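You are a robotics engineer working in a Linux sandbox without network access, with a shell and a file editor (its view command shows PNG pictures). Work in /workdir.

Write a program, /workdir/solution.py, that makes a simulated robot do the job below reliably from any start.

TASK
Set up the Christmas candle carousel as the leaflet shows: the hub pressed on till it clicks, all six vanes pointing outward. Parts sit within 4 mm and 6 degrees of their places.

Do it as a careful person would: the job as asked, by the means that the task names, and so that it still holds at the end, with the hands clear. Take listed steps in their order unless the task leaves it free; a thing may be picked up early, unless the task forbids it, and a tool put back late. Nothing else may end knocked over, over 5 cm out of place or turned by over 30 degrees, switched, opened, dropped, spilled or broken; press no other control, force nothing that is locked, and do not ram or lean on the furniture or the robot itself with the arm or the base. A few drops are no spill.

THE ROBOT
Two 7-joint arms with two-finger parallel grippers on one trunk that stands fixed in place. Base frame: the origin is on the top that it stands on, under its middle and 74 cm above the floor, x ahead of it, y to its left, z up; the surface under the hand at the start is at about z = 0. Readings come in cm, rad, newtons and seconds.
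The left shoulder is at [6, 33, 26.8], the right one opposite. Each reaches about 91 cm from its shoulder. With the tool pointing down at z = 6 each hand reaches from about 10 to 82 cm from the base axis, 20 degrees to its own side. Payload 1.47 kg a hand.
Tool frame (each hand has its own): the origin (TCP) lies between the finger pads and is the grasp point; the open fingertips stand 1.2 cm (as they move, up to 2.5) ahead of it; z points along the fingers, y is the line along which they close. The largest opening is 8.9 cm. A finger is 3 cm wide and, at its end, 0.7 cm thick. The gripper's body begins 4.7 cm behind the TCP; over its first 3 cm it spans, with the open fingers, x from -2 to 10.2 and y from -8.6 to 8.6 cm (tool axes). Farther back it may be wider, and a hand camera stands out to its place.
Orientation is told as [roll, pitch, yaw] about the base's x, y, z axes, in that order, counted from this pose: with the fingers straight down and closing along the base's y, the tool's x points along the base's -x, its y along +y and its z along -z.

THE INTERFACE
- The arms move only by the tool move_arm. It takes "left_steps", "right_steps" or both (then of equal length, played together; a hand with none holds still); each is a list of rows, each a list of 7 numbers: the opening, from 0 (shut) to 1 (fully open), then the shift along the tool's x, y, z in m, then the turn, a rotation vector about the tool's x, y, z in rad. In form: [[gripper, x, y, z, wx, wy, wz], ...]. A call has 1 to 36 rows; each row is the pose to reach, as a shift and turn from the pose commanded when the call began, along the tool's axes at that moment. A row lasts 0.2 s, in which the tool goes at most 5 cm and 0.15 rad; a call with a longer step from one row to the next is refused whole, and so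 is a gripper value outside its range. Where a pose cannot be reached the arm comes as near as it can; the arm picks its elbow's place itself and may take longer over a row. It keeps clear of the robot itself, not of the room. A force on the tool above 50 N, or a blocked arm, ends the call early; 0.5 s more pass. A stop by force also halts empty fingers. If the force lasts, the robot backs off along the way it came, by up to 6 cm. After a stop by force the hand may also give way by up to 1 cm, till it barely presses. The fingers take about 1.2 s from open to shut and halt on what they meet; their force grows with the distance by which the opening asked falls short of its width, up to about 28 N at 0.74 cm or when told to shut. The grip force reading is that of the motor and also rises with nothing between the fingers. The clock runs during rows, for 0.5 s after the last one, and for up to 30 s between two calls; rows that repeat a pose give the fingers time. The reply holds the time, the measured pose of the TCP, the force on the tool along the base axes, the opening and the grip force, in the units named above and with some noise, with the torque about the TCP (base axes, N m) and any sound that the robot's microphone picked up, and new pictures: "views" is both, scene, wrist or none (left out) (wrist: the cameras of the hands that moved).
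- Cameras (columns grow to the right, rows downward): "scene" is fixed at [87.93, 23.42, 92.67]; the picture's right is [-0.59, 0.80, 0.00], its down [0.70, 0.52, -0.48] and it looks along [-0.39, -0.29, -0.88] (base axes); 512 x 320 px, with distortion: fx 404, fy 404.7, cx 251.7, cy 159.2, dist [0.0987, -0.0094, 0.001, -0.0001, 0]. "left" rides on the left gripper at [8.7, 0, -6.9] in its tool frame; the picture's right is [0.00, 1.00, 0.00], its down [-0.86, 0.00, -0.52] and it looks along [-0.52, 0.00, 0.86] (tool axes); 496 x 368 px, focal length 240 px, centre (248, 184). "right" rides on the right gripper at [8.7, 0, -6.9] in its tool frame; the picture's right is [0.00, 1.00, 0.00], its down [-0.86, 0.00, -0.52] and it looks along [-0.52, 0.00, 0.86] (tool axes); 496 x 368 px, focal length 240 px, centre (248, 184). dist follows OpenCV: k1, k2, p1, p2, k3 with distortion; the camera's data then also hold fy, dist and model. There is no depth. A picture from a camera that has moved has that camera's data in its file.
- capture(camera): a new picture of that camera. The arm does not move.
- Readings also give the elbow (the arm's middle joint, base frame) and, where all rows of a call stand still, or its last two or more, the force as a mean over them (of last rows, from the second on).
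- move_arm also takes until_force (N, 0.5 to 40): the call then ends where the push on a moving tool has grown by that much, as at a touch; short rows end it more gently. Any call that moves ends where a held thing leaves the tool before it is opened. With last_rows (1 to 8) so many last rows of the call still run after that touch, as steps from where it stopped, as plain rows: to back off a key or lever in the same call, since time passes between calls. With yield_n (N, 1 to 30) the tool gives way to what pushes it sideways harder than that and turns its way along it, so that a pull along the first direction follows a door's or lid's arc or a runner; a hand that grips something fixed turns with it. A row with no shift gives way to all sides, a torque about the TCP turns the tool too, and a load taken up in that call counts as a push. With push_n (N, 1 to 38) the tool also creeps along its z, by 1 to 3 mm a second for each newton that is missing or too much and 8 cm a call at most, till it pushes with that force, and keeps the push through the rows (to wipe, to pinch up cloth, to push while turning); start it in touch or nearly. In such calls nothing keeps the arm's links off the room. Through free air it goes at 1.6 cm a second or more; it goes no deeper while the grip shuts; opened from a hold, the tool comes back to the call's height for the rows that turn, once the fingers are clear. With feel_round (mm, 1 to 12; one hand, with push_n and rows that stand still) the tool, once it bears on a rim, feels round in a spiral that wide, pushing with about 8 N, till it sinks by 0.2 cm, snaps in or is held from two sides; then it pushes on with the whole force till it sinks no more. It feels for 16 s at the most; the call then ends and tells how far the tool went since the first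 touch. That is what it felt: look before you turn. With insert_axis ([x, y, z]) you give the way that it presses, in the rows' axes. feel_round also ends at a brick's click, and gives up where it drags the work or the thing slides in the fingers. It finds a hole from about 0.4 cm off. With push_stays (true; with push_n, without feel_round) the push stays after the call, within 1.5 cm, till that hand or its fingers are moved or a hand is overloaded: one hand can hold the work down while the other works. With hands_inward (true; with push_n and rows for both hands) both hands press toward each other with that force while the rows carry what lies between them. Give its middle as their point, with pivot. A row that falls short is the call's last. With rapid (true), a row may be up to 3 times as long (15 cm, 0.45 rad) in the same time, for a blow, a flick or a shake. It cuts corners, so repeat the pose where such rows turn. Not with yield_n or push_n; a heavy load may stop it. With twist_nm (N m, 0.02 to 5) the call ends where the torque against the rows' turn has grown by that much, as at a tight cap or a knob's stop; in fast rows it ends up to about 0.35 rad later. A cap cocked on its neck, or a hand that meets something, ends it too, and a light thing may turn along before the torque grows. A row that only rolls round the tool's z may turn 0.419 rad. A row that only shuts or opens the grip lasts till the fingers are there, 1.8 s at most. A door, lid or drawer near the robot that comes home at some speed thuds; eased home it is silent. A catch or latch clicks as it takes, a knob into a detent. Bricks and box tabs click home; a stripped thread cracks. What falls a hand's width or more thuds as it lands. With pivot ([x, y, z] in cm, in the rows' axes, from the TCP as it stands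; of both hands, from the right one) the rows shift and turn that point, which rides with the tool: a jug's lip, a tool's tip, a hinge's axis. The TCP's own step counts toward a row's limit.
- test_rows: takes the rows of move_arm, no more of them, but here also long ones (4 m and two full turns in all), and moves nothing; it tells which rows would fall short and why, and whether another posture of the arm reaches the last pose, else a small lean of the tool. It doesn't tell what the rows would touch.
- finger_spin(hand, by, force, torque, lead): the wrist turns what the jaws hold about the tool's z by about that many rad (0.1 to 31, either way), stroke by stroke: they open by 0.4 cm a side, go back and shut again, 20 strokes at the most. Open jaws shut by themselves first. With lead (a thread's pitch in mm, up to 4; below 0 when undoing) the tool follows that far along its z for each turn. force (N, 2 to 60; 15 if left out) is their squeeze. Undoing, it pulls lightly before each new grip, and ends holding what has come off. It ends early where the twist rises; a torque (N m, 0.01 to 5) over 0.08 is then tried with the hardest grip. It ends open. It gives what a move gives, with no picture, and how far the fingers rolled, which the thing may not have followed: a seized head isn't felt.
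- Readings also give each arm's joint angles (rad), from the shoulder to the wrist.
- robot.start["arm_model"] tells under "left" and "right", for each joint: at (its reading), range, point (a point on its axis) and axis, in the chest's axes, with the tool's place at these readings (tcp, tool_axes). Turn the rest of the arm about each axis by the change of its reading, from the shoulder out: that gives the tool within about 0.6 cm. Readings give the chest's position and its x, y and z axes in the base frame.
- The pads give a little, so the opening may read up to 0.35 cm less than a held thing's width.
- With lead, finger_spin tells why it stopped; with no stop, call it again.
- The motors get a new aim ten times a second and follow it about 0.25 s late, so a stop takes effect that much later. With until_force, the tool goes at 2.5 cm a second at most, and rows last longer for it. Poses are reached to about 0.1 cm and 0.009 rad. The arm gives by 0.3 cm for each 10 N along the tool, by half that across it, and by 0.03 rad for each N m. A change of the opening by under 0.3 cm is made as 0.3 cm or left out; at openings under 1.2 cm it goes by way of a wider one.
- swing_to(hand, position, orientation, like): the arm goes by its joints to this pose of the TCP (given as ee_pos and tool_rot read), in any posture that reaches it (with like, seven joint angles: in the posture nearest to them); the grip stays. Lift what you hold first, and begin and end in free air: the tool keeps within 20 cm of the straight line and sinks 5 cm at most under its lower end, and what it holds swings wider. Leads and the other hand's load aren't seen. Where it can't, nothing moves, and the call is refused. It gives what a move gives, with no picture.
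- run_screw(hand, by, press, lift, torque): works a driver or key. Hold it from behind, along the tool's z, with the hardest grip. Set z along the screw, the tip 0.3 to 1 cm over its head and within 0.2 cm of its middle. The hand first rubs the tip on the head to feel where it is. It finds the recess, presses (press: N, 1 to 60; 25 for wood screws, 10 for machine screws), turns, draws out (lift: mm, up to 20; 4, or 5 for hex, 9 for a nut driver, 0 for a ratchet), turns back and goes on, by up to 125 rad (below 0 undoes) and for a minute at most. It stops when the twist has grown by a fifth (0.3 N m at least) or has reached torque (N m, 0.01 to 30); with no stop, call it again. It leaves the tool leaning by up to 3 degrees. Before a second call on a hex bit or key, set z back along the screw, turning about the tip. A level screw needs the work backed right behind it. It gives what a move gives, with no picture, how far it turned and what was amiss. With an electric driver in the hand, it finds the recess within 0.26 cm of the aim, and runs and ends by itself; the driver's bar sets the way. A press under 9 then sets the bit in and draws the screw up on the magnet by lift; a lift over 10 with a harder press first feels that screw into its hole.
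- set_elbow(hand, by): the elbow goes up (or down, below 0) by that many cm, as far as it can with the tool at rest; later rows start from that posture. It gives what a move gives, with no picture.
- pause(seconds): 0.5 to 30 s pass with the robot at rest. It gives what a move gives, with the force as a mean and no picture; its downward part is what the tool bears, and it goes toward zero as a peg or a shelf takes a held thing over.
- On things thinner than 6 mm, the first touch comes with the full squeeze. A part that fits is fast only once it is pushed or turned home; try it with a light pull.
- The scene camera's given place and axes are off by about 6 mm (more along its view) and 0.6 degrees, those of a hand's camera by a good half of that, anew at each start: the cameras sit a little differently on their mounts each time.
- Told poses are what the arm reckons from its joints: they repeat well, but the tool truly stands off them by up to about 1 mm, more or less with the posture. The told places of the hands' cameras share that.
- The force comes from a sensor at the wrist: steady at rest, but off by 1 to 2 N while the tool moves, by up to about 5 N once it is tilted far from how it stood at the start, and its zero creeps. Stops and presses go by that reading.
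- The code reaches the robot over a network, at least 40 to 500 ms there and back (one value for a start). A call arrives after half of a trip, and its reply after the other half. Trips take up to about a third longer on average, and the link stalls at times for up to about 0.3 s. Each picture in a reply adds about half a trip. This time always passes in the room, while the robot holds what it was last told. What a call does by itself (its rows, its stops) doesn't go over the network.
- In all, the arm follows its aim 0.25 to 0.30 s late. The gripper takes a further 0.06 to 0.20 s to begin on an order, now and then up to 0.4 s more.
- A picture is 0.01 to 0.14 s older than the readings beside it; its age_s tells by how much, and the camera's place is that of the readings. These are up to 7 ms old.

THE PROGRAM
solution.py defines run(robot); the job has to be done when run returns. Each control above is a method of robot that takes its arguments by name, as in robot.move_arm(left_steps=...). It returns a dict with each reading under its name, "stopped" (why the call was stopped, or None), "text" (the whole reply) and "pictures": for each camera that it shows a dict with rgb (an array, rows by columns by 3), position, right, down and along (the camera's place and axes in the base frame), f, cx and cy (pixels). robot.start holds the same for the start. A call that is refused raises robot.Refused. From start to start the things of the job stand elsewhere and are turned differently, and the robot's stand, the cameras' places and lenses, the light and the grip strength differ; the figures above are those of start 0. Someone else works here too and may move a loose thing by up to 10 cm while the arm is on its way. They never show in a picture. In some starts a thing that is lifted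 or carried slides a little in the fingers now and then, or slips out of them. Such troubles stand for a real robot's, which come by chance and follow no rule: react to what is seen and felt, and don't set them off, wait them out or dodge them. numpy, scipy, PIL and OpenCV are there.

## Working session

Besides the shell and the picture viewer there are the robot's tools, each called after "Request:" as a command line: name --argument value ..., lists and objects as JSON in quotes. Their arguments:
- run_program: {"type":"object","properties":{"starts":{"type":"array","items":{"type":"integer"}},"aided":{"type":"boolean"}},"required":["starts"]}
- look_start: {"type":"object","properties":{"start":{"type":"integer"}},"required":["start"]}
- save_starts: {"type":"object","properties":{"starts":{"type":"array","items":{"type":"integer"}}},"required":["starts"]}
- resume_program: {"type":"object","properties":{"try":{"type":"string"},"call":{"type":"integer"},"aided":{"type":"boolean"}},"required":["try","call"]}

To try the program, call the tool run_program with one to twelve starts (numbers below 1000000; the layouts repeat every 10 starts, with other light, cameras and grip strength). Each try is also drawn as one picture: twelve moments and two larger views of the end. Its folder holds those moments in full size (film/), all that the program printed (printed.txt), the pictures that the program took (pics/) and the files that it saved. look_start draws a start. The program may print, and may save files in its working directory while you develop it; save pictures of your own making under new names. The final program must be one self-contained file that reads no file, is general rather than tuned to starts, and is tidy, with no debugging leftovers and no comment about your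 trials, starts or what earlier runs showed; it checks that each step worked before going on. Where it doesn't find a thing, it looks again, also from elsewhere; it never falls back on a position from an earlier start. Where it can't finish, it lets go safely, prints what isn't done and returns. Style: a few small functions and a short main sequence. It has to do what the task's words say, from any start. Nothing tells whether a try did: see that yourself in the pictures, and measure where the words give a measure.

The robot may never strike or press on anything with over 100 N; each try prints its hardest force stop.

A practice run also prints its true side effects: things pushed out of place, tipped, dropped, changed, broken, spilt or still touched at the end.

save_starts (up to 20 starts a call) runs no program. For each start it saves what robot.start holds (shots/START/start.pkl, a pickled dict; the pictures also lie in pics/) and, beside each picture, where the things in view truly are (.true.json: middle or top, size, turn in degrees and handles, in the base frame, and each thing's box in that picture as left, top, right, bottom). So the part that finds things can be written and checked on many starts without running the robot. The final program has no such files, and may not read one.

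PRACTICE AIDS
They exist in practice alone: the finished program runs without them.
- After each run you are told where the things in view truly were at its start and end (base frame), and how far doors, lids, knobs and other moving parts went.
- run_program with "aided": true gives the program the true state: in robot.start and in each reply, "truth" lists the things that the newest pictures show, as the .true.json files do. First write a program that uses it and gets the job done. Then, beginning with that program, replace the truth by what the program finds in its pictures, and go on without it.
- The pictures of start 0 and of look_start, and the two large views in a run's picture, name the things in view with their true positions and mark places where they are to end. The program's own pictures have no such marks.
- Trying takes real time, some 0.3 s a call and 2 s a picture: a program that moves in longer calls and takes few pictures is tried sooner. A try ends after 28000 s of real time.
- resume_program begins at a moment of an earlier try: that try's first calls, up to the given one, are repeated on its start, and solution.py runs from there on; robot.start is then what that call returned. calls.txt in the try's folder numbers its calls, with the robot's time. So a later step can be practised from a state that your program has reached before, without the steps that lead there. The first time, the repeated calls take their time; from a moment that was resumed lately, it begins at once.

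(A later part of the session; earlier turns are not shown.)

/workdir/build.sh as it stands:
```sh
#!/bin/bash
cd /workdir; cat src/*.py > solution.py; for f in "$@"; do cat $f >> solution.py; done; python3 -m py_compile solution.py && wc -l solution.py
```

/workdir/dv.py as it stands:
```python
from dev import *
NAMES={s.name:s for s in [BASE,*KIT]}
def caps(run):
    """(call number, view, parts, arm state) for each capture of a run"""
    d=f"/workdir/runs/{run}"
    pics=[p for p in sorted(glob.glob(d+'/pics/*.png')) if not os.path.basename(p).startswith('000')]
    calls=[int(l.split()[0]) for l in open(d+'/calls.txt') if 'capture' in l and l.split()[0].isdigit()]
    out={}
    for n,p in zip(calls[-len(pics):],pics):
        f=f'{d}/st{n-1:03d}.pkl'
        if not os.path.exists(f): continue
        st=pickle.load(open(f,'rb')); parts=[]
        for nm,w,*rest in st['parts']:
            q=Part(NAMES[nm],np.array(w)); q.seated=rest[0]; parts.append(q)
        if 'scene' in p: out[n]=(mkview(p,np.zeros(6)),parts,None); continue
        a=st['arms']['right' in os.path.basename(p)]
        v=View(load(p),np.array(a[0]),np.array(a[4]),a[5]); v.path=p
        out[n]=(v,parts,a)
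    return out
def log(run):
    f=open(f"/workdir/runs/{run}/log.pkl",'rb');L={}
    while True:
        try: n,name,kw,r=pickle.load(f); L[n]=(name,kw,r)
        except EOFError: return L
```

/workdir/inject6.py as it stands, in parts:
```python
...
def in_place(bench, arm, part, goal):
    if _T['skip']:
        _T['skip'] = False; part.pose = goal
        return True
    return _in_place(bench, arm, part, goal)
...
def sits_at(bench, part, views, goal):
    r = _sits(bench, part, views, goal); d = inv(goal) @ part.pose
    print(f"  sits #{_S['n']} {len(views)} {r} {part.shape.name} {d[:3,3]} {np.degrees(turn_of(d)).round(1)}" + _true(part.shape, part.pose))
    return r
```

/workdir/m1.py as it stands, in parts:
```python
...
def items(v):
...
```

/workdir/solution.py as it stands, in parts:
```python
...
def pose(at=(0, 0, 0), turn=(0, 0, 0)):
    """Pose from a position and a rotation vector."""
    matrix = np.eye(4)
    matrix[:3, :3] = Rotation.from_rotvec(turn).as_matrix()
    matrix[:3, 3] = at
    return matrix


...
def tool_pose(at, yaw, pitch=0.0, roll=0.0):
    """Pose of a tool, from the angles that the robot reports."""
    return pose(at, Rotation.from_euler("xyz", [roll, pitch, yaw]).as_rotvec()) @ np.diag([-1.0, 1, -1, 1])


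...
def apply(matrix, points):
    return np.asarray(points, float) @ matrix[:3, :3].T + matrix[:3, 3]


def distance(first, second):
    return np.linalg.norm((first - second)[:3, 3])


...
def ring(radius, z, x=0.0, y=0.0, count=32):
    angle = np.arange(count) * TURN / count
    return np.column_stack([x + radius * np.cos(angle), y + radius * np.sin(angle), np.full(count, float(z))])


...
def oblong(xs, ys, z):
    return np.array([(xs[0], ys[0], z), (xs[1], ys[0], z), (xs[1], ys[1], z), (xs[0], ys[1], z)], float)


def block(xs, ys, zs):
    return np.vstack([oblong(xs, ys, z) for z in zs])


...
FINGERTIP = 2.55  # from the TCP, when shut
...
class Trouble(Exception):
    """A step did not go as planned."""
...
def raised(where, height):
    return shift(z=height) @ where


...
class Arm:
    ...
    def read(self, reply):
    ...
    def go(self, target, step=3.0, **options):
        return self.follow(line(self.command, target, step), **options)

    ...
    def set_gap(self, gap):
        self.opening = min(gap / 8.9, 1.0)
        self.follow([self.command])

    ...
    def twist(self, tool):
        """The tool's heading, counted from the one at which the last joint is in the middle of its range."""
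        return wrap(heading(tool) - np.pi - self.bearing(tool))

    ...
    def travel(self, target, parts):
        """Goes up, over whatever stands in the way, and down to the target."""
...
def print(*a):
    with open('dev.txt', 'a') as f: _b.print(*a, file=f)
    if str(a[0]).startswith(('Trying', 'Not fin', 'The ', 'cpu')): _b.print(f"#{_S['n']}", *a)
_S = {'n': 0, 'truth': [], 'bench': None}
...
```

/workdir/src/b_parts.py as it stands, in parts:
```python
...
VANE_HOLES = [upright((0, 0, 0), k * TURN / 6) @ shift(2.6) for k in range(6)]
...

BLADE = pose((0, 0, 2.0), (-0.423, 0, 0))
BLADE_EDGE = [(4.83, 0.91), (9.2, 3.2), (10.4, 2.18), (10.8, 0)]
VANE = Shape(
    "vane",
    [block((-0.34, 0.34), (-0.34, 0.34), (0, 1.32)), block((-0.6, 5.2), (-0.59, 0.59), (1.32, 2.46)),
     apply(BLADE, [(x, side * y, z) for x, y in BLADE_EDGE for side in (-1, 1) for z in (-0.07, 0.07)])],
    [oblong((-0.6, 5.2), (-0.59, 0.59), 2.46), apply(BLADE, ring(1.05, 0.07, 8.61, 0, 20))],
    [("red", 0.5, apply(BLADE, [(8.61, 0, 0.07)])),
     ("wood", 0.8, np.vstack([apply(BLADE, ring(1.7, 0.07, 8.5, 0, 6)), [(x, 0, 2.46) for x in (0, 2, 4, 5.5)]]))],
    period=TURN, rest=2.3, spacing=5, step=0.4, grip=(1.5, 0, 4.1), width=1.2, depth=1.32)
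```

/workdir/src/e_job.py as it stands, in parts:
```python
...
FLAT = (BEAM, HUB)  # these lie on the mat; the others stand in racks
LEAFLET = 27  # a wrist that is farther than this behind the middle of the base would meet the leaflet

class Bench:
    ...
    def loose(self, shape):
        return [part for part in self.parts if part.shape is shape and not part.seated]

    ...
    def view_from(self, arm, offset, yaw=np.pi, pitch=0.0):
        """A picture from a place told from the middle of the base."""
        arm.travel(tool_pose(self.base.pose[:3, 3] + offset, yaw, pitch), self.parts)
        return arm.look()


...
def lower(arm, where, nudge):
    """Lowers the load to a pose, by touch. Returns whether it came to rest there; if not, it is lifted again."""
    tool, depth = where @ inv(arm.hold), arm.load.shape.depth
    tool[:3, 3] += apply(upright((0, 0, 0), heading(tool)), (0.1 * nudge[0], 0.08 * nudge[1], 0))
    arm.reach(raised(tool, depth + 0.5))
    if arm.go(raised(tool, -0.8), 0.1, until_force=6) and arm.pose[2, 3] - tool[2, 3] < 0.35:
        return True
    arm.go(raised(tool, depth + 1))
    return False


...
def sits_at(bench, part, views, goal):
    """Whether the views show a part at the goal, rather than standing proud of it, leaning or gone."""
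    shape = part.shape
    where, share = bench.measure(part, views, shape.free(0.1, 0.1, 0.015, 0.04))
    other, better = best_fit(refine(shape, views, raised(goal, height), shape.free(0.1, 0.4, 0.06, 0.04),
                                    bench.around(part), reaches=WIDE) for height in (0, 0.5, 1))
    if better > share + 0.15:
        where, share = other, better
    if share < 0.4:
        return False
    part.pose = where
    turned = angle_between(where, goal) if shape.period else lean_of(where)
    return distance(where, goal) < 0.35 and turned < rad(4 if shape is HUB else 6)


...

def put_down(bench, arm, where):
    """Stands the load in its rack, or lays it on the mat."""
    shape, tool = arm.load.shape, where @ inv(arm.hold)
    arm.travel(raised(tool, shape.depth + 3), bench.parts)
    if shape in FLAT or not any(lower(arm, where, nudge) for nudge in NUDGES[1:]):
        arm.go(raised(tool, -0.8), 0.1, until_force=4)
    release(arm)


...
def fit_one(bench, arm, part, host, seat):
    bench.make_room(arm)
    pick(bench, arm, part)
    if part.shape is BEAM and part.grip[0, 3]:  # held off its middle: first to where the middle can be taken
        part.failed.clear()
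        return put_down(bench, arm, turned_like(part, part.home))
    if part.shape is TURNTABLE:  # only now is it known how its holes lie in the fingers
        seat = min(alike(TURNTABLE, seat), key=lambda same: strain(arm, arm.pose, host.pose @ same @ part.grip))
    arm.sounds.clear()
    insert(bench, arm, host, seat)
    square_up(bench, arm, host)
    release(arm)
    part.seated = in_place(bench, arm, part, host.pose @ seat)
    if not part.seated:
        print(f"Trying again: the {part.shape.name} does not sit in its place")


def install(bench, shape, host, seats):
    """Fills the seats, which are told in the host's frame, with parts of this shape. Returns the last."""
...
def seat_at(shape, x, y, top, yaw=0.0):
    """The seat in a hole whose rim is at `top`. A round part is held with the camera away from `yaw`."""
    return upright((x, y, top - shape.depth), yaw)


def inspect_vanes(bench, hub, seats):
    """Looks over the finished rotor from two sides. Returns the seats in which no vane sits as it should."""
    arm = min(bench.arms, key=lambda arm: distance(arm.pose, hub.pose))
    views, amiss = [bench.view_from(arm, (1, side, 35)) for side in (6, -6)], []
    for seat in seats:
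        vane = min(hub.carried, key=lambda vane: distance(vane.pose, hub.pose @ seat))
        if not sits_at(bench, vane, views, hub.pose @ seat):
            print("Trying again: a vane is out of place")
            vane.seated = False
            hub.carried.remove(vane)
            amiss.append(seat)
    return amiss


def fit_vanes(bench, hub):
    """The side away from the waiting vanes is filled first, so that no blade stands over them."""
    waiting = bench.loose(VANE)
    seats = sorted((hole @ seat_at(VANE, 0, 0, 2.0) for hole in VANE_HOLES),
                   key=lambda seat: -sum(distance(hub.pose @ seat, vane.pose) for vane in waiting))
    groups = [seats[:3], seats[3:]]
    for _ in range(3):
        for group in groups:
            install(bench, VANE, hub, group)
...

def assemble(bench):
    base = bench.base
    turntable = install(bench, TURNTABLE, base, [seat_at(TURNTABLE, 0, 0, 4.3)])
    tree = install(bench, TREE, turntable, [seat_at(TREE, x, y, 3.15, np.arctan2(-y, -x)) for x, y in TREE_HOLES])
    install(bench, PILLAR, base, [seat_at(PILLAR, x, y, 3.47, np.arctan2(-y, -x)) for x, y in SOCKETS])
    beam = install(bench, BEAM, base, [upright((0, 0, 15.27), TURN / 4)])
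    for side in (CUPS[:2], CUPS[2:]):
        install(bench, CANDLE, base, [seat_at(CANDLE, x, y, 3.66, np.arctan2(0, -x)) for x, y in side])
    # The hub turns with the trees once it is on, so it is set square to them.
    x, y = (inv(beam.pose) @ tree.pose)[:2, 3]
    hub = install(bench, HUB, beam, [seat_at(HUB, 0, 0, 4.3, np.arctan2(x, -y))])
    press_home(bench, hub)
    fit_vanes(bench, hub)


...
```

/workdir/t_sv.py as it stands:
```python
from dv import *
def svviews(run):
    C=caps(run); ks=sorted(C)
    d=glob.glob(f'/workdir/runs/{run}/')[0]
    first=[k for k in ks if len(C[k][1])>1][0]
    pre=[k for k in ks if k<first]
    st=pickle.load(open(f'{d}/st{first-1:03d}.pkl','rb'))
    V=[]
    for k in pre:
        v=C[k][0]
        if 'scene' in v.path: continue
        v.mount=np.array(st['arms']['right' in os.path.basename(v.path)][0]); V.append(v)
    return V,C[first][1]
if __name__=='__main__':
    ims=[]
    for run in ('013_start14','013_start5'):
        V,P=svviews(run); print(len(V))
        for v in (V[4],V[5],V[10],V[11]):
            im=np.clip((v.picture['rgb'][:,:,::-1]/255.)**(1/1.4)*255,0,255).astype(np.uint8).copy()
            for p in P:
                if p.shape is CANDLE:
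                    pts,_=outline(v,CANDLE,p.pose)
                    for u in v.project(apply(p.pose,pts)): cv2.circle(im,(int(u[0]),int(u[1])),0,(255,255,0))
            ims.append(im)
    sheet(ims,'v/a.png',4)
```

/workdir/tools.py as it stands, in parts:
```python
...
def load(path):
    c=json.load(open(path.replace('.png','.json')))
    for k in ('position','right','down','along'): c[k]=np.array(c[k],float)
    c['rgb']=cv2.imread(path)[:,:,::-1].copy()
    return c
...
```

```bash
cd /workdir && cp -r src src_030 && python3 - <<'E'
import re
p='src/b_parts.py'; s=open(p).read()
s=s.replace('''BLADE = pose((0, 0, 2.0), (-0.423, 0, 0))
''','''STEM_TOP = 2.46
BLADE = pose((0, 0, 2.0), (-0.423, 0, 0))
''')
s=s.replace('''    [block((-0.34, 0.34), (-0.34, 0.34), (0, 1.32)), block((-0.6, 5.2), (-0.59, 0.59), (1.32, 2.46)),''','''    [block((-0.35, 0.35), (-0.35, 0.35), (0, 1.35)), block((-0.55, 5.2), (-0.6, 0.6), (1.35, STEM_TOP)),''')
s=s.replace('''    [oblong((-0.6, 5.2), (-0.59, 0.59), 2.46), apply(BLADE, ring(1.05, 0.07, 8.61, 0, 20))],''','''    [apply(BLADE, ring(1.05, 0.07, 8.61, 0, 20))],''')
s=s.replace('''     ("wood", 0.8, np.vstack([apply(BLADE, ring(1.7, 0.07, 8.5, 0, 6)), [(x, 0, 2.46) for x in (0, 2, 4, 5.5)]]))],''','''     ("wood", 0.8, [*apply(BLADE, ring(1.7, 0.07, 8.5, 0, 6)), *((x, 0, STEM_TOP) for x in (0, 2, 4, 5.5))])],''')
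open(p,'w').write(s)
p='src/e_job.py'; s=open(p).read()
s=s.replace("arm.pose[2, 3] - tool[2, 3] < 0.35:","arm.pose[2, 3] - tool[2, 3] < min(depth / 2, 0.5):")
s=s.replace('''def put_down(bench, arm, where):''','''def press_in(bench, arm, vane, goal):
    """Presses on a vane, over its peg. Returns how far above its seat the fingers stop; below, if it is not there.

    A vane that stands proud binds in its hole, so pulling it out again could lift the whole rotor.
    """
    on_stem = min((goal @ tool_pose((0.6, 0, STEM_TOP + FINGERTIP), yaw) for yaw in (0, np.pi)),
                  key=lambda tool: abs(arm.twist(tool)))
    arm.set_gap(0)
    arm.travel(raised(on_stem, 3), bench.parts)
    arm.go(raised(on_stem, -0.9), 0.1, until_force=8)
    height = arm.pose[2, 3] - on_stem[2, 3]
    arm.go(raised(on_stem, 6), 1.0)
    vane.pose = goal
    return height


def put_down(bench, arm, where):''')
s=s.replace('''    part.seated = in_place(bench, arm, part, host.pose @ seat)
    if not part.seated:
        print(f"Trying again: the {part.shape.name} does not sit in its place")
''','''    part.seated = in_place(bench, arm, part, host.pose @ seat)
    if not part.seated:
        print(f"Trying again: the {part.shape.name} does not sit in its place")
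        part.seated = part.shape is VANE and press_in(bench, arm, part, host.pose @ seat) > -LEEWAY
''')
s=s.replace("return distance(where, goal) < 0.35 and","return distance(where, goal) < LEEWAY and")
s=s.replace('''LEAFLET = 27 ''','''LEEWAY = 0.35  # how far off its seat a part may be
LEAFLET = 27 ''')
a=s.index('def inspect_vanes'); b=s.index('def assemble')
s=s[:a]+'''def inspect_vanes(bench, hub, seats):
    """Looks over the finished rotor from two sides, and tries by touch any vane that does not seem to sit."""
    arm = min(bench.arms, key=lambda arm: distance(arm.pose, hub.pose))
    views = [bench.view_from(arm, (1, side, 35)) for side in (6, -6)]
    for goal in (hub.pose @ seat for seat in seats):
        vane = min(hub.carried, key=lambda vane: distance(vane.pose, goal))
        vane.seated = sits_at(bench, vane, views, goal) or abs(press_in(bench, arm, vane, goal)) < LEEWAY
    if bench.loose(VANE):
        raise Trouble("not every vane sits in the hub")


def fit_vanes(bench, hub):
    """The side away from the waiting vanes is filled first, so that no blade stands over them."""
    waiting = bench.loose(VANE)
    seats = sorted((hole @ seat_at(VANE, 0, 0, 2.0) for hole in VANE_HOLES),
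                   key=lambda seat: -sum(distance(hub.pose @ seat, vane.pose) for vane in waiting))
    for side in (seats[:3], seats[3:]):
        install(bench, VANE, hub, side)
    inspect_vanes(bench, hub, seats)


'''+s[b:]
open(p,'w').write(s)
E
cat >> inject6.py <<'E'
_press = press_in
def press_in(bench, arm, vane, goal):
    h = _press(bench, arm, vane, goal); print(f"Trying (test): pressed #{_S['n']} height {h:.2f}")
    return h
E
./build.sh && awk 'length>120' solution.py; cat t_sv3.py | head -40; cat fake.py | head -30
```

```text
1212 solution.py
from t_sv import *
from t_find import TR
import time
RUNS=sorted(os.path.basename(d) for a in sys.argv[1:] for d in glob.glob(f'runs/{a}*'))
for run in RUNS:
    V,P=svviews(run); dx=5*(int(run.split('start')[1])%10 in(1,9)); t=time.time(); o=[]
    for S,c in KIT.items():
        r=search(S,V,(46.8+dx,-13.5),(22,50),c+1); m=[]
        for w in r:
            e=min(np.hypot(w[0,3]-x-dx,w[1,3]-y) for x,y in TR[S.name]); sp=np.array([[*w[:3,3],yaw_of(w)]])
            sh=refine(S,V,w,S.flat(.1,.01))[1]; m.append((e,sh,sh*np.prod([colour_scores(V,sp,cc,p) for cc,_,p in S.probes])))
        ok=len(m)>=c and all(x[0]<.35 for x in m[:c])
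        o.append(f"{S.name[:3]}{'' if ok else ' BAD'} {min(x[1] for x in m[:c]):.2f}/{min(x[2] for x in m[:c]):.2f}"+(f">{m[c][2]:.2f}" if len(m)>c else '') if m else S.name+' NONE')
    print(run,round(time.time()-t),' '.join(o),flush=True)
"""kinematic stand-in to check the code paths and routes without the simulator"""
from dev import *
from t_find import TR
class Fake:
    class Refused(Exception): pass
    def __init__(s):
        s.start=pickle.load(open('shots/0/start.pkl','rb')); s.r=dict(s.start); s.n=0; s.t=0
    def set_elbow(s,**k): return dict(s.r,stopped=None)
    swing_to=set_elbow
    def move_arm(s,**k):
        side='left' if 'left_steps' in k else 'right'; rows=np.array(k[side+'_steps']); assert len(rows)<=36
        a=s.r[side+'_tool_rot'];P=tool_pose(s.r[side+'_ee_pos'],a[2],a[1],a[0]);last=P;sg=1 if side=='left' else -1;j=list(s.r[side+'_joint angles'])
        br=lambda T:np.arctan2(T[1,3]-33*sg,T[0,3]-6)
        stop=None
        for r in rows:
            Q=P@pose(r[1:4]*100,r[4:]);d=inv(last)@Q
            assert np.linalg.norm(d[:3,3])<5 and np.linalg.norm(turn_of(d))<.15,(d,)
            j[6]+=sg*(wrap(heading(Q)-heading(last))-br(Q)+br(last));last=Q;s.top=max(s.top,Q[2,3]);s.j=max(s.j,abs(j[6]))
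        s.r=dict(s.r,stopped=None,heard='snap' if 'push_n' in k else None);s.r[side+'_ee_pos']=Q[:3,3];s.r[side+'_joint angles']=j
        s.r[side+'_tool_rot']=Rotation.from_matrix(Q[:3,:3]@np.diag([-1,1,-1])).as_euler('xyz');s.r[side+'_finger_gap']=rows[-1,0]*8.9 or s.w
        s.n+=1;s.t+=.2*len(rows)+.8;return s.r
import dev
for dx in (0,5):
    R=Fake();R.top=R.j=0;b=Bench(R);b.base=Part(BASE,upright((46.8+dx,-13.5,1)));b.parts=[b.base]
    for S in KIT: b.parts+=[Part(S,upright((x+dx,y,S.rest),{BEAM:TURN/4,VANE:-TURN/4,HUB:TURN/4}.get(S,0))) for x,y in TR[S.name]]
    Arm.look=lambda s:None; dev.check_hold=dev.check_middle=lambda *a:None; dev.lower=lambda arm,where,n:(arm.reach(where@inv(arm.hold)),True)[1]; dev.turn_to_holes=lambda v,w,*a:w; Bench.measure=lambda s,p,*a,**k:(p.pose,1)
    if not dx: pk,rl=dev.pick,dev.release
    def pick(b,a,p): R.w=p.shape.width;pk(b,a,p);R.top=0;R.j=0;print(p.shape.name,a.side,a.pose[:3,3].round(1),'yaw',round(np.degrees(heading(a.pose))),'str',round(np.linalg.norm(a.wrist(a.pose))),'tw',round(a.twist(a.pose),1),end=' -> ')
    def release(a): print(a.pose[:3,3].round(1),'yaw',round(np.degrees(heading(a.pose))),'str',round(np.linalg.norm(a.wrist(a.pose))),'tw',round(a.twist(a.pose),1),'top',round(R.top),'j',round(R.j,1));return rl(a)
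    dev.pick,dev.release=pick,release
```

```bash
cd /workdir && (python3 t_let.py 0 > v/o1.txt 2>&1 & python3 t_let.py 1 > v/o2.txt 2>&1; wait); cat v/o1.txt v/o2.txt; python3 - <<'E'
import pickle,numpy as np
R={}
for i in (0,1):
    for k,v in pickle.load(open(f'/workdir/v/let{i}.pkl','rb')).items(): R.setdefault(k,[]).extend(v)
for k,v in R.items():
    if k=='vane': print(k,len(v)); print(np.percentile(v,[0,5,50,95,100],axis=0).round(2))
E
```

```text
runs/017_start1 278 vane 0.76 0.89 [-0.13 -0.04  0.15] [-0.4  3.8  0.4]
runs/017_start27 343 vane 0.68 0.85 [-0.16 -0.05  0.06] [-0.3  4.1 -0.4]
runs/017_start38 257 vane 0.69 0.89 [-0.13 -0.03  0.18] [-2.4  3.2 -0.4]
runs/017_start40 252 vane 0.69 0.82 [-0.14 -0.04  0.14] [-0.7  2.8  0.2]
runs/017_start40 267 vane 0.71 0.83 [-0.08  0.04  0.14] [0.  3.1 0.3]
runs/017_start6 243 vane 0.83 0.97 [-0.12 -0.02  0.19] [-2.6  3.3  0.6]
runs/017_start6 302 vane 0.65 0.78 [-0.02 -0.01 -0.15] [0.3 2.2 0.9]
runs/022_start16 235 vane 0.81 0.97 [-0.08 -0.02  0.14] [-1.7  4.5  0.3]
runs/022_start16 266 vane 0.67 0.81 [-0.16 -0.05  0.19] [-1.7  3.6 -0.3]
runs/022_start16 317 vane 0.65 0.91 [-0.03 -0.02 -0.04] [-0.4  3.6 -0.6]
runs/022_start5097 250 vane 0.82 0.97 [-0.11 -0.02  0.14] [-1.   4.1  0. ]
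runs/022_start5097 265 vane 0.68 0.89 [ 0.01  0.01 -0.09] [0.4 3.  0.2]
runs/022_start5097 280 vane 0.64 0.77 [-0.11 -0.01  0.2 ] [-1.9  3.6 -1. ]
runs/022_start5097 296 vane 0.69 0.83 [0.03 0.02 0.  ] [ 0.5  2.3 -0.2]
runs/022_start62 239 vane 0.77 0.98 [-0.13  0.03  0.16] [-1.6  4.3  1.8]
runs/022_start62 270 vane 0.67 0.85 [-0.16 -0.02  0.2 ] [-1.3  4.1  0.5]
runs/022_start62 303 vane 0.65 0.82 [-0.06 -0.01  0.01] [-0.1  3.   1.2]
runs/022_start62 320 vane 0.61 0.94 [-0.05  0.03  0.01] [-0.4  4.6  1.8]
runs/022_start69 253 vane 0.69 0.88 [-0.07 -0.09  0.13] [-0.9  5.  -0.4]
runs/022_start69 334 vane 0.75 0.9 [-0.04  0.   -0.07] [-1.   3.1 -0.3]
runs/017_start20 269 vane 0.68 0.84 [ 0.02 -0.   -0.08] [0.5 2.6 0.8]
runs/017_start20 299 vane 0.6 0.88 [-0.   -0.02 -0.18] [-0.6  3.4  0. ]
runs/017_start28 421 vane 0.79 0.92 [ 0.02  0.01 -0.05] [ 0.5  2.2 -0.1]
runs/017_start28 435 vane 0.74 0.87 [-0.16 -0.    0.07] [-1.3  3.3 -0.5]
runs/017_start37 263 vane 0.69 0.88 [-0.14 -0.03  0.08] [-0.8  4.  -0.8]
runs/017_start37 299 vane 0.69 0.84 [-0.06 -0.02 -0.02] [0.1 2.5 0.3]
runs/017_start39 298 vane 0.7 0.83 [-0.02 -0.   -0.11] [-0.3  2.4  0.2]
runs/017_start41 251 vane 0.75 0.89 [-0.08  0.    0.06] [-0.7  3.7  1.5]
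runs/017_start9 287 vane 0.7 0.85 [-0.11  0.01  0.16] [-1.2  4.1 -0.6]
runs/022_start4086 247 vane 0.76 0.96 [-0.14  0.01  0.09] [-0.7  4.   1.6]
runs/022_start4086 282 vane 0.64 0.81 [-0.07  0.01  0.1 ] [-1.6  4.4 -1.4]
runs/022_start61 236 vane 0.67 0.9 [-0.12 -0.02  0.12] [-0.7  4.5  1.9]
runs/022_start61 318 vane 0.64 0.85 [ 0.   -0.01 -0.08] [-0.3  3.2  1.1]
runs/022_start80123 235 vane 0.86 0.98 [-0.07 -0.01  0.04] [-1.2  4.   0.4]
runs/022_start80123 271 vane 0.66 0.82 [-0.17 -0.03  0.21] [-1.9  4.1 -0.3]
vane 120
[[ 0.6  -0.04  0.04  1.13]
 [ 0.65  0.01  0.05  1.6 ]
 [ 0.78  0.08  0.13  2.86]
 [ 0.91  0.21  0.24  4.86]
 [ 0.93  0.33  0.42  5.98]]
```

```bash
cd /workdir && python3 t_sv3.py 022_start16 022_start62 017_start20 017_start9 2>&1 | tail -5; ./build.sh devhook.py inject6.py
```

```text
Traceback (most recent call last):
  File "/workdir/t_sv3.py", line 11, in <module>
    sh=refine(S,V,w,S.flat(.1,.01))[1]; m.append((e,sh,sh*np.prod([colour_scores(V,sp,cc,p) for cc,_,p in S.probes])))
                                                                   ~~~~~~~~~~~~~^^^^^^^^^^^
TypeError: colour_scores() takes 3 positional arguments but 4 were given
1314 solution.py
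```

Request:
run_program --starts '[4,6,29,20,26,1,2,7,11,7433]' --aided true

```text
start 4: the program ran to its end; ended at 936 s after 373 calls; force stops 0; side effects: none; picture: runs/031_start4/film.png
truly, at the start (base frame, cm): white turntable middle [39.3, 21.7, 10.0], turned 90.0 degrees; wooden fir tree middle [53.8, 4.5, 4.3], turned 90.0 degrees; wooden fir tree middle [53.8, 11.5, 4.3], turned 90.0 degrees; turned pillar middle [36.8, 4.5, 8.7], turned 90.0 degrees; turned pillar middle [36.8, 11.0, 8.7], turned 90.0 degrees; red cross beam middle [60.8, 15.5, 1.7], turned 90.0 degrees; short ivory candle middle [45.3, 3.0, 4.6], turned 90.0 degrees; short ivory candle middle [46.5, 7.5, 4.6], turned 90.0 degrees; short ivory candle middle [45.3, 12.0, 4.6], turned 90.0 degrees; short ivory candle middle [46.5, 16.5, 4.6], turned 90.0 degrees; wooden vane middle [58.3, -35.1, 4.0], turned -90.0 degrees; wooden vane middle [48.3, -35.1, 4.0], turned -90.0 degrees; wooden vane middle [38.3, -35.1, 4.0], turned -90.0 degrees; wooden vane middle [58.3, -48.1, 4.0], turned -90.0 degrees; wooden vane middle [48.3, -48.1, 4.0], turned -90.0 degrees; wooden vane middle [38.3, -48.1, 4.0], turned -90.0 degrees
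truly, at the end (base frame, cm): white turntable middle [46.8, -13.5, 11.9], turned 91.0 degrees; wooden fir tree middle [50.4, -13.4, 8.4], turned -180.0 degrees; wooden fir tree middle [43.3, -13.6, 8.4], turned -168.0 degrees; turned pillar middle [46.8, -21.0, 10.4], turned -30.0 degrees; turned pillar middle [46.8, -6.0, 10.4], turned 90.0 degrees; red cross beam middle [46.8, -13.5, 16.9], turned 90.0 degrees; short ivory candle middle [53.3, -20.0, 6.6], turned 0.0 degrees; short ivory candle middle [53.3, -7.0, 6.6], turned 150.0 degrees; short ivory candle middle [40.3, -7.0, 6.6], turned 56.0 degrees; short ivory candle middle [40.3, -20.0, 6.6], turned 60.0 degrees; wooden vane middle [53.4, -9.4, 21.1], turned 32.0 degrees; wooden vane middle [46.6, -5.8, 21.1], turned 92.0 degrees; wooden vane middle [40.0, -9.8, 21.1], turned 152.0 degrees; wooden vane middle [53.6, -17.2, 21.1], turned -28.0 degrees; wooden vane middle [40.2, -17.5, 21.1], turned -148.0 degrees; wooden vane middle [47.1, -21.2, 21.1], turned -88.0 degrees
#207 Trying again: the hub does not sit in its place
#225 Trying again: the hub does not sit in its place
#244 The hub has clicked.
#257 Trying (test): vane left proud, mode 0
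#265 Trying again: the vane does not sit in its place
#270 Trying (test): pressed #270 height -0.26
#333 Trying (test): vane left proud, mode 0
#340 Trying again: the vane does not sit in its place
#345 Trying (test): pressed #345 height 0.04
#371 The carousel is set up.
#373 cpu 75.118840802

start 6: the program ran to its end; ended at 892 s after 334 calls; force stops 0; side effects: none; picture: runs/031_start6/film.png
truly, at the start (base frame, cm): white turntable middle [39.3, 21.7, 10.0], turned 90.0 degrees; wooden fir tree middle [53.8, 4.5, 4.3], turned 90.0 degrees; wooden fir tree middle [53.8, 11.5, 4.3], turned 90.0 degrees; turned pillar middle [36.8, 4.5, 8.7], turned 90.0 degrees; turned pillar middle [36.8, 11.0, 8.7], turned 90.0 degrees; red cross beam middle [60.8, 15.5, 1.7], turned 90.0 degrees; short ivory candle middle [45.3, 3.0, 4.6], turned 90.0 degrees; short ivory candle middle [46.5, 7.5, 4.6], turned 90.0 degrees; short ivory candle middle [45.3, 12.0, 4.6], turned 90.0 degrees; short ivory candle middle [46.5, 16.5, 4.6], turned 90.0 degrees; wooden vane middle [58.3, -35.1, 4.0], turned -90.0 degrees; wooden vane middle [48.3, -35.1, 4.0], turned -90.0 degrees; wooden vane middle [38.3, -35.1, 4.0], turned -90.0 degrees; wooden vane middle [58.3, -48.1, 4.0], turned -90.0 degrees; wooden vane middle [48.3, -48.1, 4.0], turned -90.0 degrees; wooden vane middle [38.3, -48.1, 4.0], turned -90.0 degrees
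truly, at the end (base frame, cm): white turntable middle [46.9, -13.5, 11.9], turned 91.0 degrees; wooden fir tree middle [50.4, -13.5, 8.4], turned -179.0 degrees; wooden fir tree middle [43.3, -13.6, 8.4], turned -179.0 degrees; turned pillar middle [46.8, -21.0, 10.4], turned 59.0 degrees; turned pillar middle [46.8, -6.0, 10.4], turned 120.0 degrees; red cross beam middle [46.8, -13.5, 16.9], turned 90.0 degrees; short ivory candle middle [53.4, -20.0, 6.6], turned 0.0 degrees; short ivory candle middle [53.4, -7.1, 6.6], turned 150.0 degrees; short ivory candle middle [40.4, -7.0, 6.6], turned 60.0 degrees; short ivory candle middle [40.3, -20.1, 6.6], turned 60.0 degrees; wooden vane middle [53.6, -9.7, 21.1], turned 29.0 degrees; wooden vane middle [47.0, -5.8, 21.1], turned 89.0 degrees; wooden vane middle [40.2, -9.6, 21.1], turned 149.0 degrees; wooden vane middle [53.5, -17.5, 21.1], turned -31.0 degrees; wooden vane middle [40.1, -17.4, 21.1], turned -151.0 degrees; wooden vane middle [46.8, -21.3, 21.1], turned -91.0 degrees
#206 The hub has clicked.
#219 Trying (test): vane left proud, mode 1
#227 Trying again: the vane does not sit in its place
#232 Trying (test): pressed #232 height -0.28
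#282 Trying (test): vane left proud, mode 1
#290 Trying again: the vane does not sit in its place
#295 Trying (test): pressed #295 height 0.02
#332 The carousel is set up.
#334 cpu 64.983191768

start 29: the program ran to its end; ended at 813 s after 339 calls; force stops 0; side effects: none; picture: runs/031_start29/film.png
truly, at the start (base frame, cm): white turntable middle [44.3, 21.7, 10.0], turned 90.0 degrees; wooden fir tree middle [58.8, 4.5, 4.3], turned 90.0 degrees; wooden fir tree middle [58.8, 11.5, 4.3], turned 90.0 degrees; turned pillar middle [41.8, 4.5, 8.7], turned 90.0 degrees; turned pillar middle [41.8, 11.0, 8.7], turned 90.0 degrees; red cross beam middle [65.8, 15.5, 1.7], turned 90.0 degrees; short ivory candle middle [50.3, 3.0, 4.6], turned 90.0 degrees; short ivory candle middle [51.5, 7.5, 4.6], turned 90.0 degrees; short ivory candle middle [50.3, 12.0, 4.6], turned 90.0 degrees; short ivory candle middle [51.5, 16.5, 4.6], turned 90.0 degrees; wooden vane middle [63.3, -35.1, 4.0], turned -90.0 degrees; wooden vane middle [53.3, -35.1, 4.0], turned -90.0 degrees; wooden vane middle [43.3, -35.1, 4.0], turned -90.0 degrees; wooden vane middle [63.3, -48.1, 4.0], turned -90.0 degrees; wooden vane middle [53.3, -48.1, 4.0], turned -90.0 degrees; wooden vane middle [43.3, -48.1, 4.0], turned -90.0 degrees
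truly, at the end (base frame, cm): white turntable middle [51.8, -13.5, 11.9], turned 91.0 degrees; wooden fir tree middle [55.4, -13.4, 8.4], turned -179.0 degrees; wooden fir tree middle [48.2, -13.6, 8.4], turned -179.0 degrees; turned pillar middle [51.8, -21.0, 10.4], turned -32.0 degrees; turned pillar middle [51.8, -6.0, 10.4], turned 120.0 degrees; red cross beam middle [51.9, -13.6, 16.9], turned 90.0 degrees; short ivory candle middle [58.3, -20.0, 6.6], turned 0.0 degrees; short ivory candle middle [58.3, -7.0, 6.6], turned 120.0 degrees; short ivory candle middle [45.3, -7.0, 6.6], turned 60.0 degrees; short ivory candle middle [45.3, -20.0, 6.6], turned 60.0 degrees; wooden vane middle [58.4, -9.5, 21.1], turned 32.0 degrees; wooden vane middle [51.6, -5.8, 21.1], turned 92.0 degrees; wooden vane middle [45.0, -9.9, 21.1], turned 152.0 degrees; wooden vane middle [58.6, -17.2, 21.1], turned -28.0 degrees; wooden vane middle [45.2, -17.6, 21.1], turned -148.0 degrees; wooden vane middle [52.0, -21.3, 21.4], turned -88.0 degrees
#226 The hub has clicked.
#239 Trying (test): vane left proud, mode 1
#246 Trying again: the vane does not sit in its place
#251 Trying (test): pressed #251 height -0.21
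#311 Trying (test): vane left proud, mode 1
#338 The carousel is set up.
#339 cpu 64.704010642

start 20: the program ran to its end; ended at 801 s after 338 calls; force stops 0; side effects: none; picture: runs/031_start20/film.png
truly, at the start (base frame, cm): white turntable middle [39.3, 21.7, 10.0], turned 90.0 degrees; wooden fir tree middle [53.8, 4.5, 4.3], turned 90.0 degrees; wooden fir tree middle [53.8, 11.5, 4.3], turned 90.0 degrees; turned pillar middle [36.8, 4.5, 8.7], turned 90.0 degrees; turned pillar middle [36.8, 11.0, 8.7], turned 90.0 degrees; red cross beam middle [60.8, 15.5, 1.7], turned 90.0 degrees; short ivory candle middle [45.3, 3.0, 4.6], turned 90.0 degrees; short ivory candle middle [46.5, 7.5, 4.6], turned 90.0 degrees; short ivory candle middle [45.3, 12.0, 4.6], turned 90.0 degrees; short ivory candle middle [46.5, 16.5, 4.6], turned 90.0 degrees; wooden vane middle [58.3, -35.1, 4.0], turned -90.0 degrees; wooden vane middle [48.3, -35.1, 4.0], turned -90.0 degrees; wooden vane middle [38.3, -35.1, 4.0], turned -90.0 degrees; wooden vane middle [58.3, -48.1, 4.0], turned -90.0 degrees; wooden vane middle [48.3, -48.1, 4.0], turned -90.0 degrees; wooden vane middle [38.3, -48.1, 4.0], turned -90.0 degrees
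truly, at the end (base frame, cm): white turntable middle [46.8, -13.6, 11.9], turned 91.0 degrees; wooden fir tree middle [50.3, -13.5, 8.4], turned -175.0 degrees; wooden fir tree middle [43.2, -13.6, 8.4], turned -180.0 degrees; turned pillar middle [46.8, -21.1, 10.4], turned -32.0 degrees; turned pillar middle [46.7, -6.1, 10.4], turned 120.0 degrees; red cross beam middle [46.7, -13.6, 16.9], turned 90.0 degrees; short ivory candle middle [53.2, -20.1, 6.6], turned 0.0 degrees; short ivory candle middle [53.2, -7.1, 6.6], turned 150.0 degrees; short ivory candle middle [40.3, -7.0, 6.6], turned 60.0 degrees; short ivory candle middle [40.2, -20.1, 6.6], turned 60.0 degrees; wooden vane middle [53.4, -9.6, 21.1], turned 31.0 degrees; wooden vane middle [46.7, -5.8, 21.1], turned 91.0 degrees; wooden vane middle [40.0, -9.8, 21.1], turned 151.0 degrees; wooden vane middle [53.5, -17.3, 21.1], turned -29.0 degrees; wooden vane middle [40.1, -17.6, 21.1], turned -149.0 degrees; wooden vane middle [46.9, -21.3, 21.1], turned -89.0 degrees
#231 The hub has clicked.
#259 Trying (test): vane left proud, mode 2
#336 Trying (test): pressed #336 height -0.11
#336 The carousel is set up.
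#338 cpu 63.123596784

start 26: the program ran to its end; ended at 822 s after 307 calls; force stops 0; side effects: none; picture: runs/031_start26/film.png
truly, at the start (base frame, cm): white turntable middle [39.3, 21.7, 10.0], turned 90.0 degrees; wooden fir tree middle [53.8, 4.5, 4.3], turned 90.0 degrees; wooden fir tree middle [53.8, 11.5, 4.3], turned 90.0 degrees; turned pillar middle [36.8, 4.5, 8.7], turned 90.0 degrees; turned pillar middle [36.8, 11.0, 8.7], turned 90.0 degrees; red cross beam middle [60.8, 15.5, 1.7], turned 90.0 degrees; short ivory candle middle [45.3, 3.0, 4.6], turned 90.0 degrees; short ivory candle middle [46.5, 7.5, 4.6], turned 90.0 degrees; short ivory candle middle [45.3, 12.0, 4.6], turned 90.0 degrees; short ivory candle middle [46.5, 16.5, 4.6], turned 90.0 degrees; wooden vane middle [58.3, -35.1, 4.0], turned -90.0 degrees; wooden vane middle [48.3, -35.1, 4.0], turned -90.0 degrees; wooden vane middle [38.3, -35.1, 4.0], turned -90.0 degrees; wooden vane middle [58.3, -48.1, 4.0], turned -90.0 degrees; wooden vane middle [48.3, -48.1, 4.0], turned -90.0 degrees; wooden vane middle [38.3, -48.1, 4.0], turned -90.0 degrees
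truly, at the end (base frame, cm): white turntable middle [46.8, -13.5, 11.9], turned 89.0 degrees; wooden fir tree middle [50.4, -13.6, 8.4], turned 179.0 degrees; wooden fir tree middle [43.2, -13.5, 8.4], turned 165.0 degrees; turned pillar middle [46.8, -21.0, 10.4], turned 59.0 degrees; turned pillar middle [46.8, -6.0, 10.4], turned 120.0 degrees; red cross beam middle [46.8, -13.5, 16.9], turned 90.0 degrees; short ivory candle middle [53.3, -20.1, 6.6], turned 0.0 degrees; short ivory candle middle [53.3, -7.0, 6.6], turned 150.0 degrees; short ivory candle middle [40.3, -7.0, 6.6], turned 60.0 degrees; short ivory candle middle [40.3, -20.0, 6.6], turned 59.0 degrees; wooden vane middle [53.6, -9.8, 21.1], turned 29.0 degrees; wooden vane middle [47.0, -5.8, 21.1], turned 89.0 degrees; wooden vane middle [40.2, -9.5, 21.3], turned 149.0 degrees; wooden vane middle [53.5, -17.5, 21.1], turned -31.0 degrees; wooden vane middle [40.0, -17.3, 21.1], turned -151.0 degrees; wooden vane middle [46.7, -21.3, 21.1], turned -91.0 degrees
#207 The hub has clicked.
#235 Trying (test): vane left proud, mode 2
#305 The carousel is set up.
#307 cpu 62.993824533

start 1: the program ran to its end; ended at 741 s after 318 calls; force stops 0; side effects: none; picture: runs/031_start1/film.png
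truly, at the start (base frame, cm): white turntable middle [44.3, 21.7, 10.0], turned 90.0 degrees; wooden fir tree middle [58.8, 4.5, 4.3], turned 90.0 degrees; wooden fir tree middle [58.8, 11.5, 4.3], turned 90.0 degrees; turned pillar middle [41.8, 4.5, 8.7], turned 90.0 degrees; turned pillar middle [41.8, 11.0, 8.7], turned 90.0 degrees; red cross beam middle [65.8, 15.5, 1.7], turned 90.0 degrees; short ivory candle middle [50.3, 3.0, 4.6], turned 90.0 degrees; short ivory candle middle [51.5, 7.5, 4.6], turned 90.0 degrees; short ivory candle middle [50.3, 12.0, 4.6], turned 90.0 degrees; short ivory candle middle [51.5, 16.5, 4.6], turned 90.0 degrees; wooden vane middle [63.3, -35.1, 4.0], turned -90.0 degrees; wooden vane middle [53.3, -35.1, 4.0], turned -90.0 degrees; wooden vane middle [43.3, -35.1, 4.0], turned -90.0 degrees; wooden vane middle [63.3, -48.1, 4.0], turned -90.0 degrees; wooden vane middle [53.3, -48.1, 4.0], turned -90.0 degrees; wooden vane middle [43.3, -48.1, 4.0], turned -90.0 degrees
truly, at the end (base frame, cm): white turntable middle [51.9, -13.6, 11.9], turned 91.0 degrees; wooden fir tree middle [55.5, -13.5, 8.4], turned -179.0 degrees; wooden fir tree middle [48.3, -13.6, 8.4], turned -179.0 degrees; turned pillar middle [51.8, -21.0, 10.4], turned 30.0 degrees; turned pillar middle [51.9, -6.0, 10.4], turned 120.0 degrees; red cross beam middle [51.9, -13.5, 16.9], turned 90.0 degrees; short ivory candle middle [58.4, -20.1, 6.6], turned 0.0 degrees; short ivory candle middle [58.4, -7.1, 6.6], turned 120.0 degrees; short ivory candle middle [45.4, -20.0, 6.6], turned 60.0 degrees; wooden vane middle [58.5, -9.5, 21.1], turned 32.0 degrees; wooden vane middle [51.7, -5.8, 21.1], turned 92.0 degrees; wooden vane middle [45.1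, -9.8, 21.1], turned 152.0 degrees; wooden vane middle [58.7, -17.3, 21.1], turned -28.0 degrees; wooden vane middle [45.3, -17.6, 21.1], turned -148.0 degrees; wooden vane middle [52.1, -21.3, 21.3], turned -88.0 degrees; green vane hub middle [51.9, -13.6, 20.9], turned 32.0 degrees
#207 The hub has clicked.
#220 Trying (test): vane left proud, mode 0
#228 Trying again: the vane does not sit in its place
#233 Trying (test): pressed #233 height -0.24
#293 Trying (test): vane left proud, mode 0
#317 The carousel is set up.
#318 cpu 74.561762484

start 2: the program ran to its end; ended at 852 s after 342 calls; force stops 0; side effects: none; picture: runs/031_start2/film.png
truly, at the start (base frame, cm): white turntable middle [39.3, 21.7, 10.0], turned 90.0 degrees; wooden fir tree middle [53.8, 4.5, 4.3], turned 90.0 degrees; wooden fir tree middle [53.8, 11.5, 4.3], turned 90.0 degrees; turned pillar middle [36.8, 4.5, 8.7], turned 90.0 degrees; turned pillar middle [36.8, 11.0, 8.7], turned 90.0 degrees; red cross beam middle [60.8, 15.5, 1.7], turned 90.0 degrees; short ivory candle middle [45.3, 3.0, 4.6], turned 90.0 degrees; short ivory candle middle [46.5, 7.5, 4.6], turned 90.0 degrees; short ivory candle middle [45.3, 12.0, 4.6], turned 90.0 degrees; short ivory candle middle [46.5, 16.5, 4.6], turned 90.0 degrees; wooden vane middle [58.3, -35.1, 4.0], turned -90.0 degrees; wooden vane middle [48.3, -35.1, 4.0], turned -90.0 degrees; wooden vane middle [38.3, -35.1, 4.0], turned -90.0 degrees; wooden vane middle [58.3, -48.1, 4.0], turned -90.0 degrees; wooden vane middle [48.3, -48.1, 4.0], turned -90.0 degrees; wooden vane middle [38.3, -48.1, 4.0], turned -90.0 degrees
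truly, at the end (base frame, cm): white turntable middle [46.8, -13.5, 11.9], turned 90.0 degrees; wooden fir tree middle [50.4, -13.6, 8.4], turned 180.0 degrees; wooden fir tree middle [43.3, -13.6, 8.4], turned -180.0 degrees; turned pillar middle [46.8, -21.0, 10.4], turned 60.0 degrees; turned pillar middle [46.8, -6.0, 10.4], turned 120.0 degrees; red cross beam middle [46.8, -13.5, 16.9], turned 90.0 degrees; short ivory candle middle [53.4, -20.0, 6.6], turned 0.0 degrees; short ivory candle middle [53.3, -7.0, 6.6], turned 150.0 degrees; short ivory candle middle [40.3, -7.0, 6.6], turned 60.0 degrees; short ivory candle middle [40.3, -20.1, 6.6], turned 60.0 degrees; wooden vane middle [53.5, -9.6, 21.1], turned 31.0 degrees; wooden vane middle [46.8, -5.8, 21.1], turned 91.0 degrees; wooden vane middle [40.1, -9.7, 21.1], turned 151.0 degrees; wooden vane middle [53.6, -17.3, 21.1], turned -29.0 degrees; wooden vane middle [40.2, -17.5, 21.3], turned -149.0 degrees; wooden vane middle [47.0, -21.3, 21.1], turned -89.0 degrees
#138 Trying again: stopped in row 7 (left hand): the held thing left the tool; the commanded pose is now the measured one
#242 The hub has clicked.
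#301 Trying (test): vane left proud, mode 3
#340 The carousel is set up.
#342 cpu 71.507179946

start 7: the program ran to its end; ended at 757 s after 321 calls; force stops 0; side effects: none; picture: runs/031_start7/film.png
truly, at the start (base frame, cm): white turntable middle [39.3, 21.7, 10.0], turned 90.0 degrees; wooden fir tree middle [53.8, 4.5, 4.3], turned 90.0 degrees; wooden fir tree middle [53.8, 11.5, 4.3], turned 90.0 degrees; turned pillar middle [36.8, 4.5, 8.7], turned 90.0 degrees; turned pillar middle [36.8, 11.0, 8.7], turned 90.0 degrees; red cross beam middle [60.8, 15.5, 1.7], turned 90.0 degrees; short ivory candle middle [45.3, 3.0, 4.6], turned 90.0 degrees; short ivory candle middle [46.5, 7.5, 4.6], turned 90.0 degrees; short ivory candle middle [45.3, 12.0, 4.6], turned 90.0 degrees; short ivory candle middle [46.5, 16.5, 4.6], turned 90.0 degrees; wooden vane middle [58.3, -35.1, 4.0], turned -90.0 degrees; wooden vane middle [48.3, -35.1, 4.0], turned -90.0 degrees; wooden vane middle [38.3, -35.1, 4.0], turned -90.0 degrees; wooden vane middle [58.3, -48.1, 4.0], turned -90.0 degrees; wooden vane middle [48.3, -48.1, 4.0], turned -90.0 degrees; wooden vane middle [38.3, -48.1, 4.0], turned -90.0 degrees
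truly, at the end (base frame, cm): white turntable middle [46.8, -13.5, 11.9], turned 91.0 degrees; wooden fir tree middle [50.4, -13.5, 8.4], turned 178.0 degrees; wooden fir tree middle [43.2, -13.6, 8.4], turned -180.0 degrees; turned pillar middle [46.8, -21.0, 10.4], turned 30.0 degrees; turned pillar middle [46.8, -6.0, 10.4], turned 90.0 degrees; red cross beam middle [46.8, -13.6, 16.9], turned 90.0 degrees; short ivory candle middle [53.3, -20.1, 6.6], turned 0.0 degrees; short ivory candle middle [53.3, -7.0, 6.6], turned 150.0 degrees; short ivory candle middle [40.3, -7.1, 6.6], turned 60.0 degrees; short ivory candle middle [40.3, -20.0, 6.6], turned 60.0 degrees; wooden vane middle [53.5, -9.6, 21.1], turned 31.0 degrees; wooden vane middle [46.8, -5.8, 21.1], turned 91.0 degrees; wooden vane middle [40.1, -9.7, 21.1], turned 151.0 degrees; wooden vane middle [53.6, -17.3, 21.1], turned -29.0 degrees; wooden vane middle [40.2, -17.5, 21.1], turned -149.0 degrees; wooden vane middle [46.9, -21.3, 21.1], turned -89.0 degrees
#214 The hub has clicked.
#275 Trying (test): vane left proud, mode 3
#319 Trying (test): pressed #319 height 0.07
#319 The carousel is set up.
#321 cpu 72.044268751

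start 11: the program ran to its end; ended at 749 s after 307 calls; force stops 0; side effects: none; picture: runs/031_start11/film.png
truly, at the start (base frame, cm): white turntable middle [44.3, 21.7, 10.0], turned 90.0 degrees; wooden fir tree middle [58.8, 4.5, 4.3], turned 90.0 degrees; wooden fir tree middle [58.8, 11.5, 4.3], turned 90.0 degrees; turned pillar middle [41.8, 4.5, 8.7], turned 90.0 degrees; turned pillar middle [41.8, 11.0, 8.7], turned 90.0 degrees; red cross beam middle [65.8, 15.5, 1.7], turned 90.0 degrees; short ivory candle middle [50.3, 3.0, 4.6], turned 90.0 degrees; short ivory candle middle [51.5, 7.5, 4.6], turned 90.0 degrees; short ivory candle middle [50.3, 12.0, 4.6], turned 90.0 degrees; short ivory candle middle [51.5, 16.5, 4.6], turned 90.0 degrees; wooden vane middle [63.3, -35.1, 4.0], turned -90.0 degrees; wooden vane middle [53.3, -35.1, 4.0], turned -90.0 degrees; wooden vane middle [43.3, -35.1, 4.0], turned -90.0 degrees; wooden vane middle [63.3, -48.1, 4.0], turned -90.0 degrees; wooden vane middle [53.3, -48.1, 4.0], turned -90.0 degrees; wooden vane middle [43.3, -48.1, 4.0], turned -90.0 degrees
truly, at the end (base frame, cm): white turntable middle [51.8, -13.5, 11.9], turned 91.0 degrees; wooden fir tree middle [55.4, -13.4, 8.4], turned -179.0 degrees; wooden fir tree middle [48.3, -13.7, 8.4], turned -179.0 degrees; turned pillar middle [51.8, -21.0, 10.4], turned 60.0 degrees; turned pillar middle [51.8, -6.0, 10.4], turned 120.0 degrees; red cross beam middle [51.8, -13.6, 16.9], turned 90.0 degrees; short ivory candle middle [58.3, -20.0, 6.6], turned 0.0 degrees; short ivory candle middle [58.3, -7.1, 6.6], turned 120.0 degrees; short ivory candle middle [45.3, -20.1, 6.6], turned 60.0 degrees; wooden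 vane middle [58.5, -9.5, 21.1], turned 31.0 degrees; wooden vane middle [49.1, 3.2, 3.5], turned -69.0 degrees; wooden vane middle [45.1, -9.8, 21.1], turned 151.0 degrees; wooden vane middle [58.6, -17.3, 21.1], turned -29.0 degrees; wooden vane middle [45.2, -17.6, 21.1], turned -149.0 degrees; wooden vane middle [52.0, -21.3, 21.1], turned -89.0 degrees; green vane hub middle [51.8, -13.5, 20.9], turned 31.0 degrees
#206 The hub has clicked.
#218 Trying (test): vane dropped
#306 Trying (test): pressed #306 height -0.85
#306 Not finished: not every vane sits in the hub. Still to be fitted: 1 x vane.
#307 cpu 66.543292452

start 7433: the program ran to its end; ended at 741 s after 316 calls; force stops 0; side effects: none; picture: runs/031_start7433/film.png
truly, at the start (base frame, cm): white turntable middle [39.3, 21.7, 10.0], turned 90.0 degrees; wooden fir tree middle [53.8, 4.5, 4.3], turned 90.0 degrees; wooden fir tree middle [53.8, 11.5, 4.3], turned 90.0 degrees; turned pillar middle [36.8, 4.5, 8.7], turned 90.0 degrees; turned pillar middle [36.8, 11.0, 8.7], turned 90.0 degrees; red cross beam middle [60.8, 15.5, 1.7], turned 90.0 degrees; short ivory candle middle [45.3, 3.0, 4.6], turned 90.0 degrees; short ivory candle middle [46.5, 7.5, 4.6], turned 90.0 degrees; short ivory candle middle [45.3, 12.0, 4.6], turned 90.0 degrees; short ivory candle middle [46.5, 16.5, 4.6], turned 90.0 degrees; wooden vane middle [58.3, -35.1, 4.0], turned -90.0 degrees; wooden vane middle [48.3, -35.1, 4.0], turned -90.0 degrees; wooden vane middle [38.3, -35.1, 4.0], turned -90.0 degrees; wooden vane middle [58.3, -48.1, 4.0], turned -90.0 degrees; wooden vane middle [48.3, -48.1, 4.0], turned -90.0 degrees; wooden vane middle [38.3, -48.1, 4.0], turned -90.0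 degrees
truly, at the end (base frame, cm): white turntable middle [46.8, -13.5, 11.9], turned 92.0 degrees; wooden fir tree middle [50.4, -13.4, 8.4], turned -179.0 degrees; wooden fir tree middle [43.2, -13.6, 8.4], turned 180.0 degrees; turned pillar middle [46.8, -21.0, 10.4], turned 60.0 degrees; turned pillar middle [46.8, -6.0, 10.4], turned 120.0 degrees; red cross beam middle [46.8, -13.6, 16.9], turned 90.0 degrees; short ivory candle middle [53.3, -20.0, 6.6], turned -11.0 degrees; short ivory candle middle [53.3, -7.0, 6.6], turned 150.0 degrees; short ivory candle middle [40.3, -7.0, 6.6], turned 60.0 degrees; short ivory candle middle [40.3, -20.0, 6.6], turned 60.0 degrees; wooden vane middle [53.5, -9.6, 21.1], turned 30.0 degrees; wooden vane middle [46.8, -5.8, 21.1], turned 90.0 degrees; wooden vane middle [40.1, -9.6, 21.1], turned 150.0 degrees; wooden vane middle [53.5, -17.4, 21.1], turned -30.0 degrees; wooden vane middle [40.1, -17.4, 21.1], turned -150.0 degrees; wooden vane middle [46.8, -21.3, 21.1], turned -90.0 degrees
#210 The hub has clicked.
#238 Trying (test): vane left proud, mode 2
#314 Trying (test): pressed #314 height -0.11
#314 The carousel is set up.
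#316 cpu 62.084860697
```

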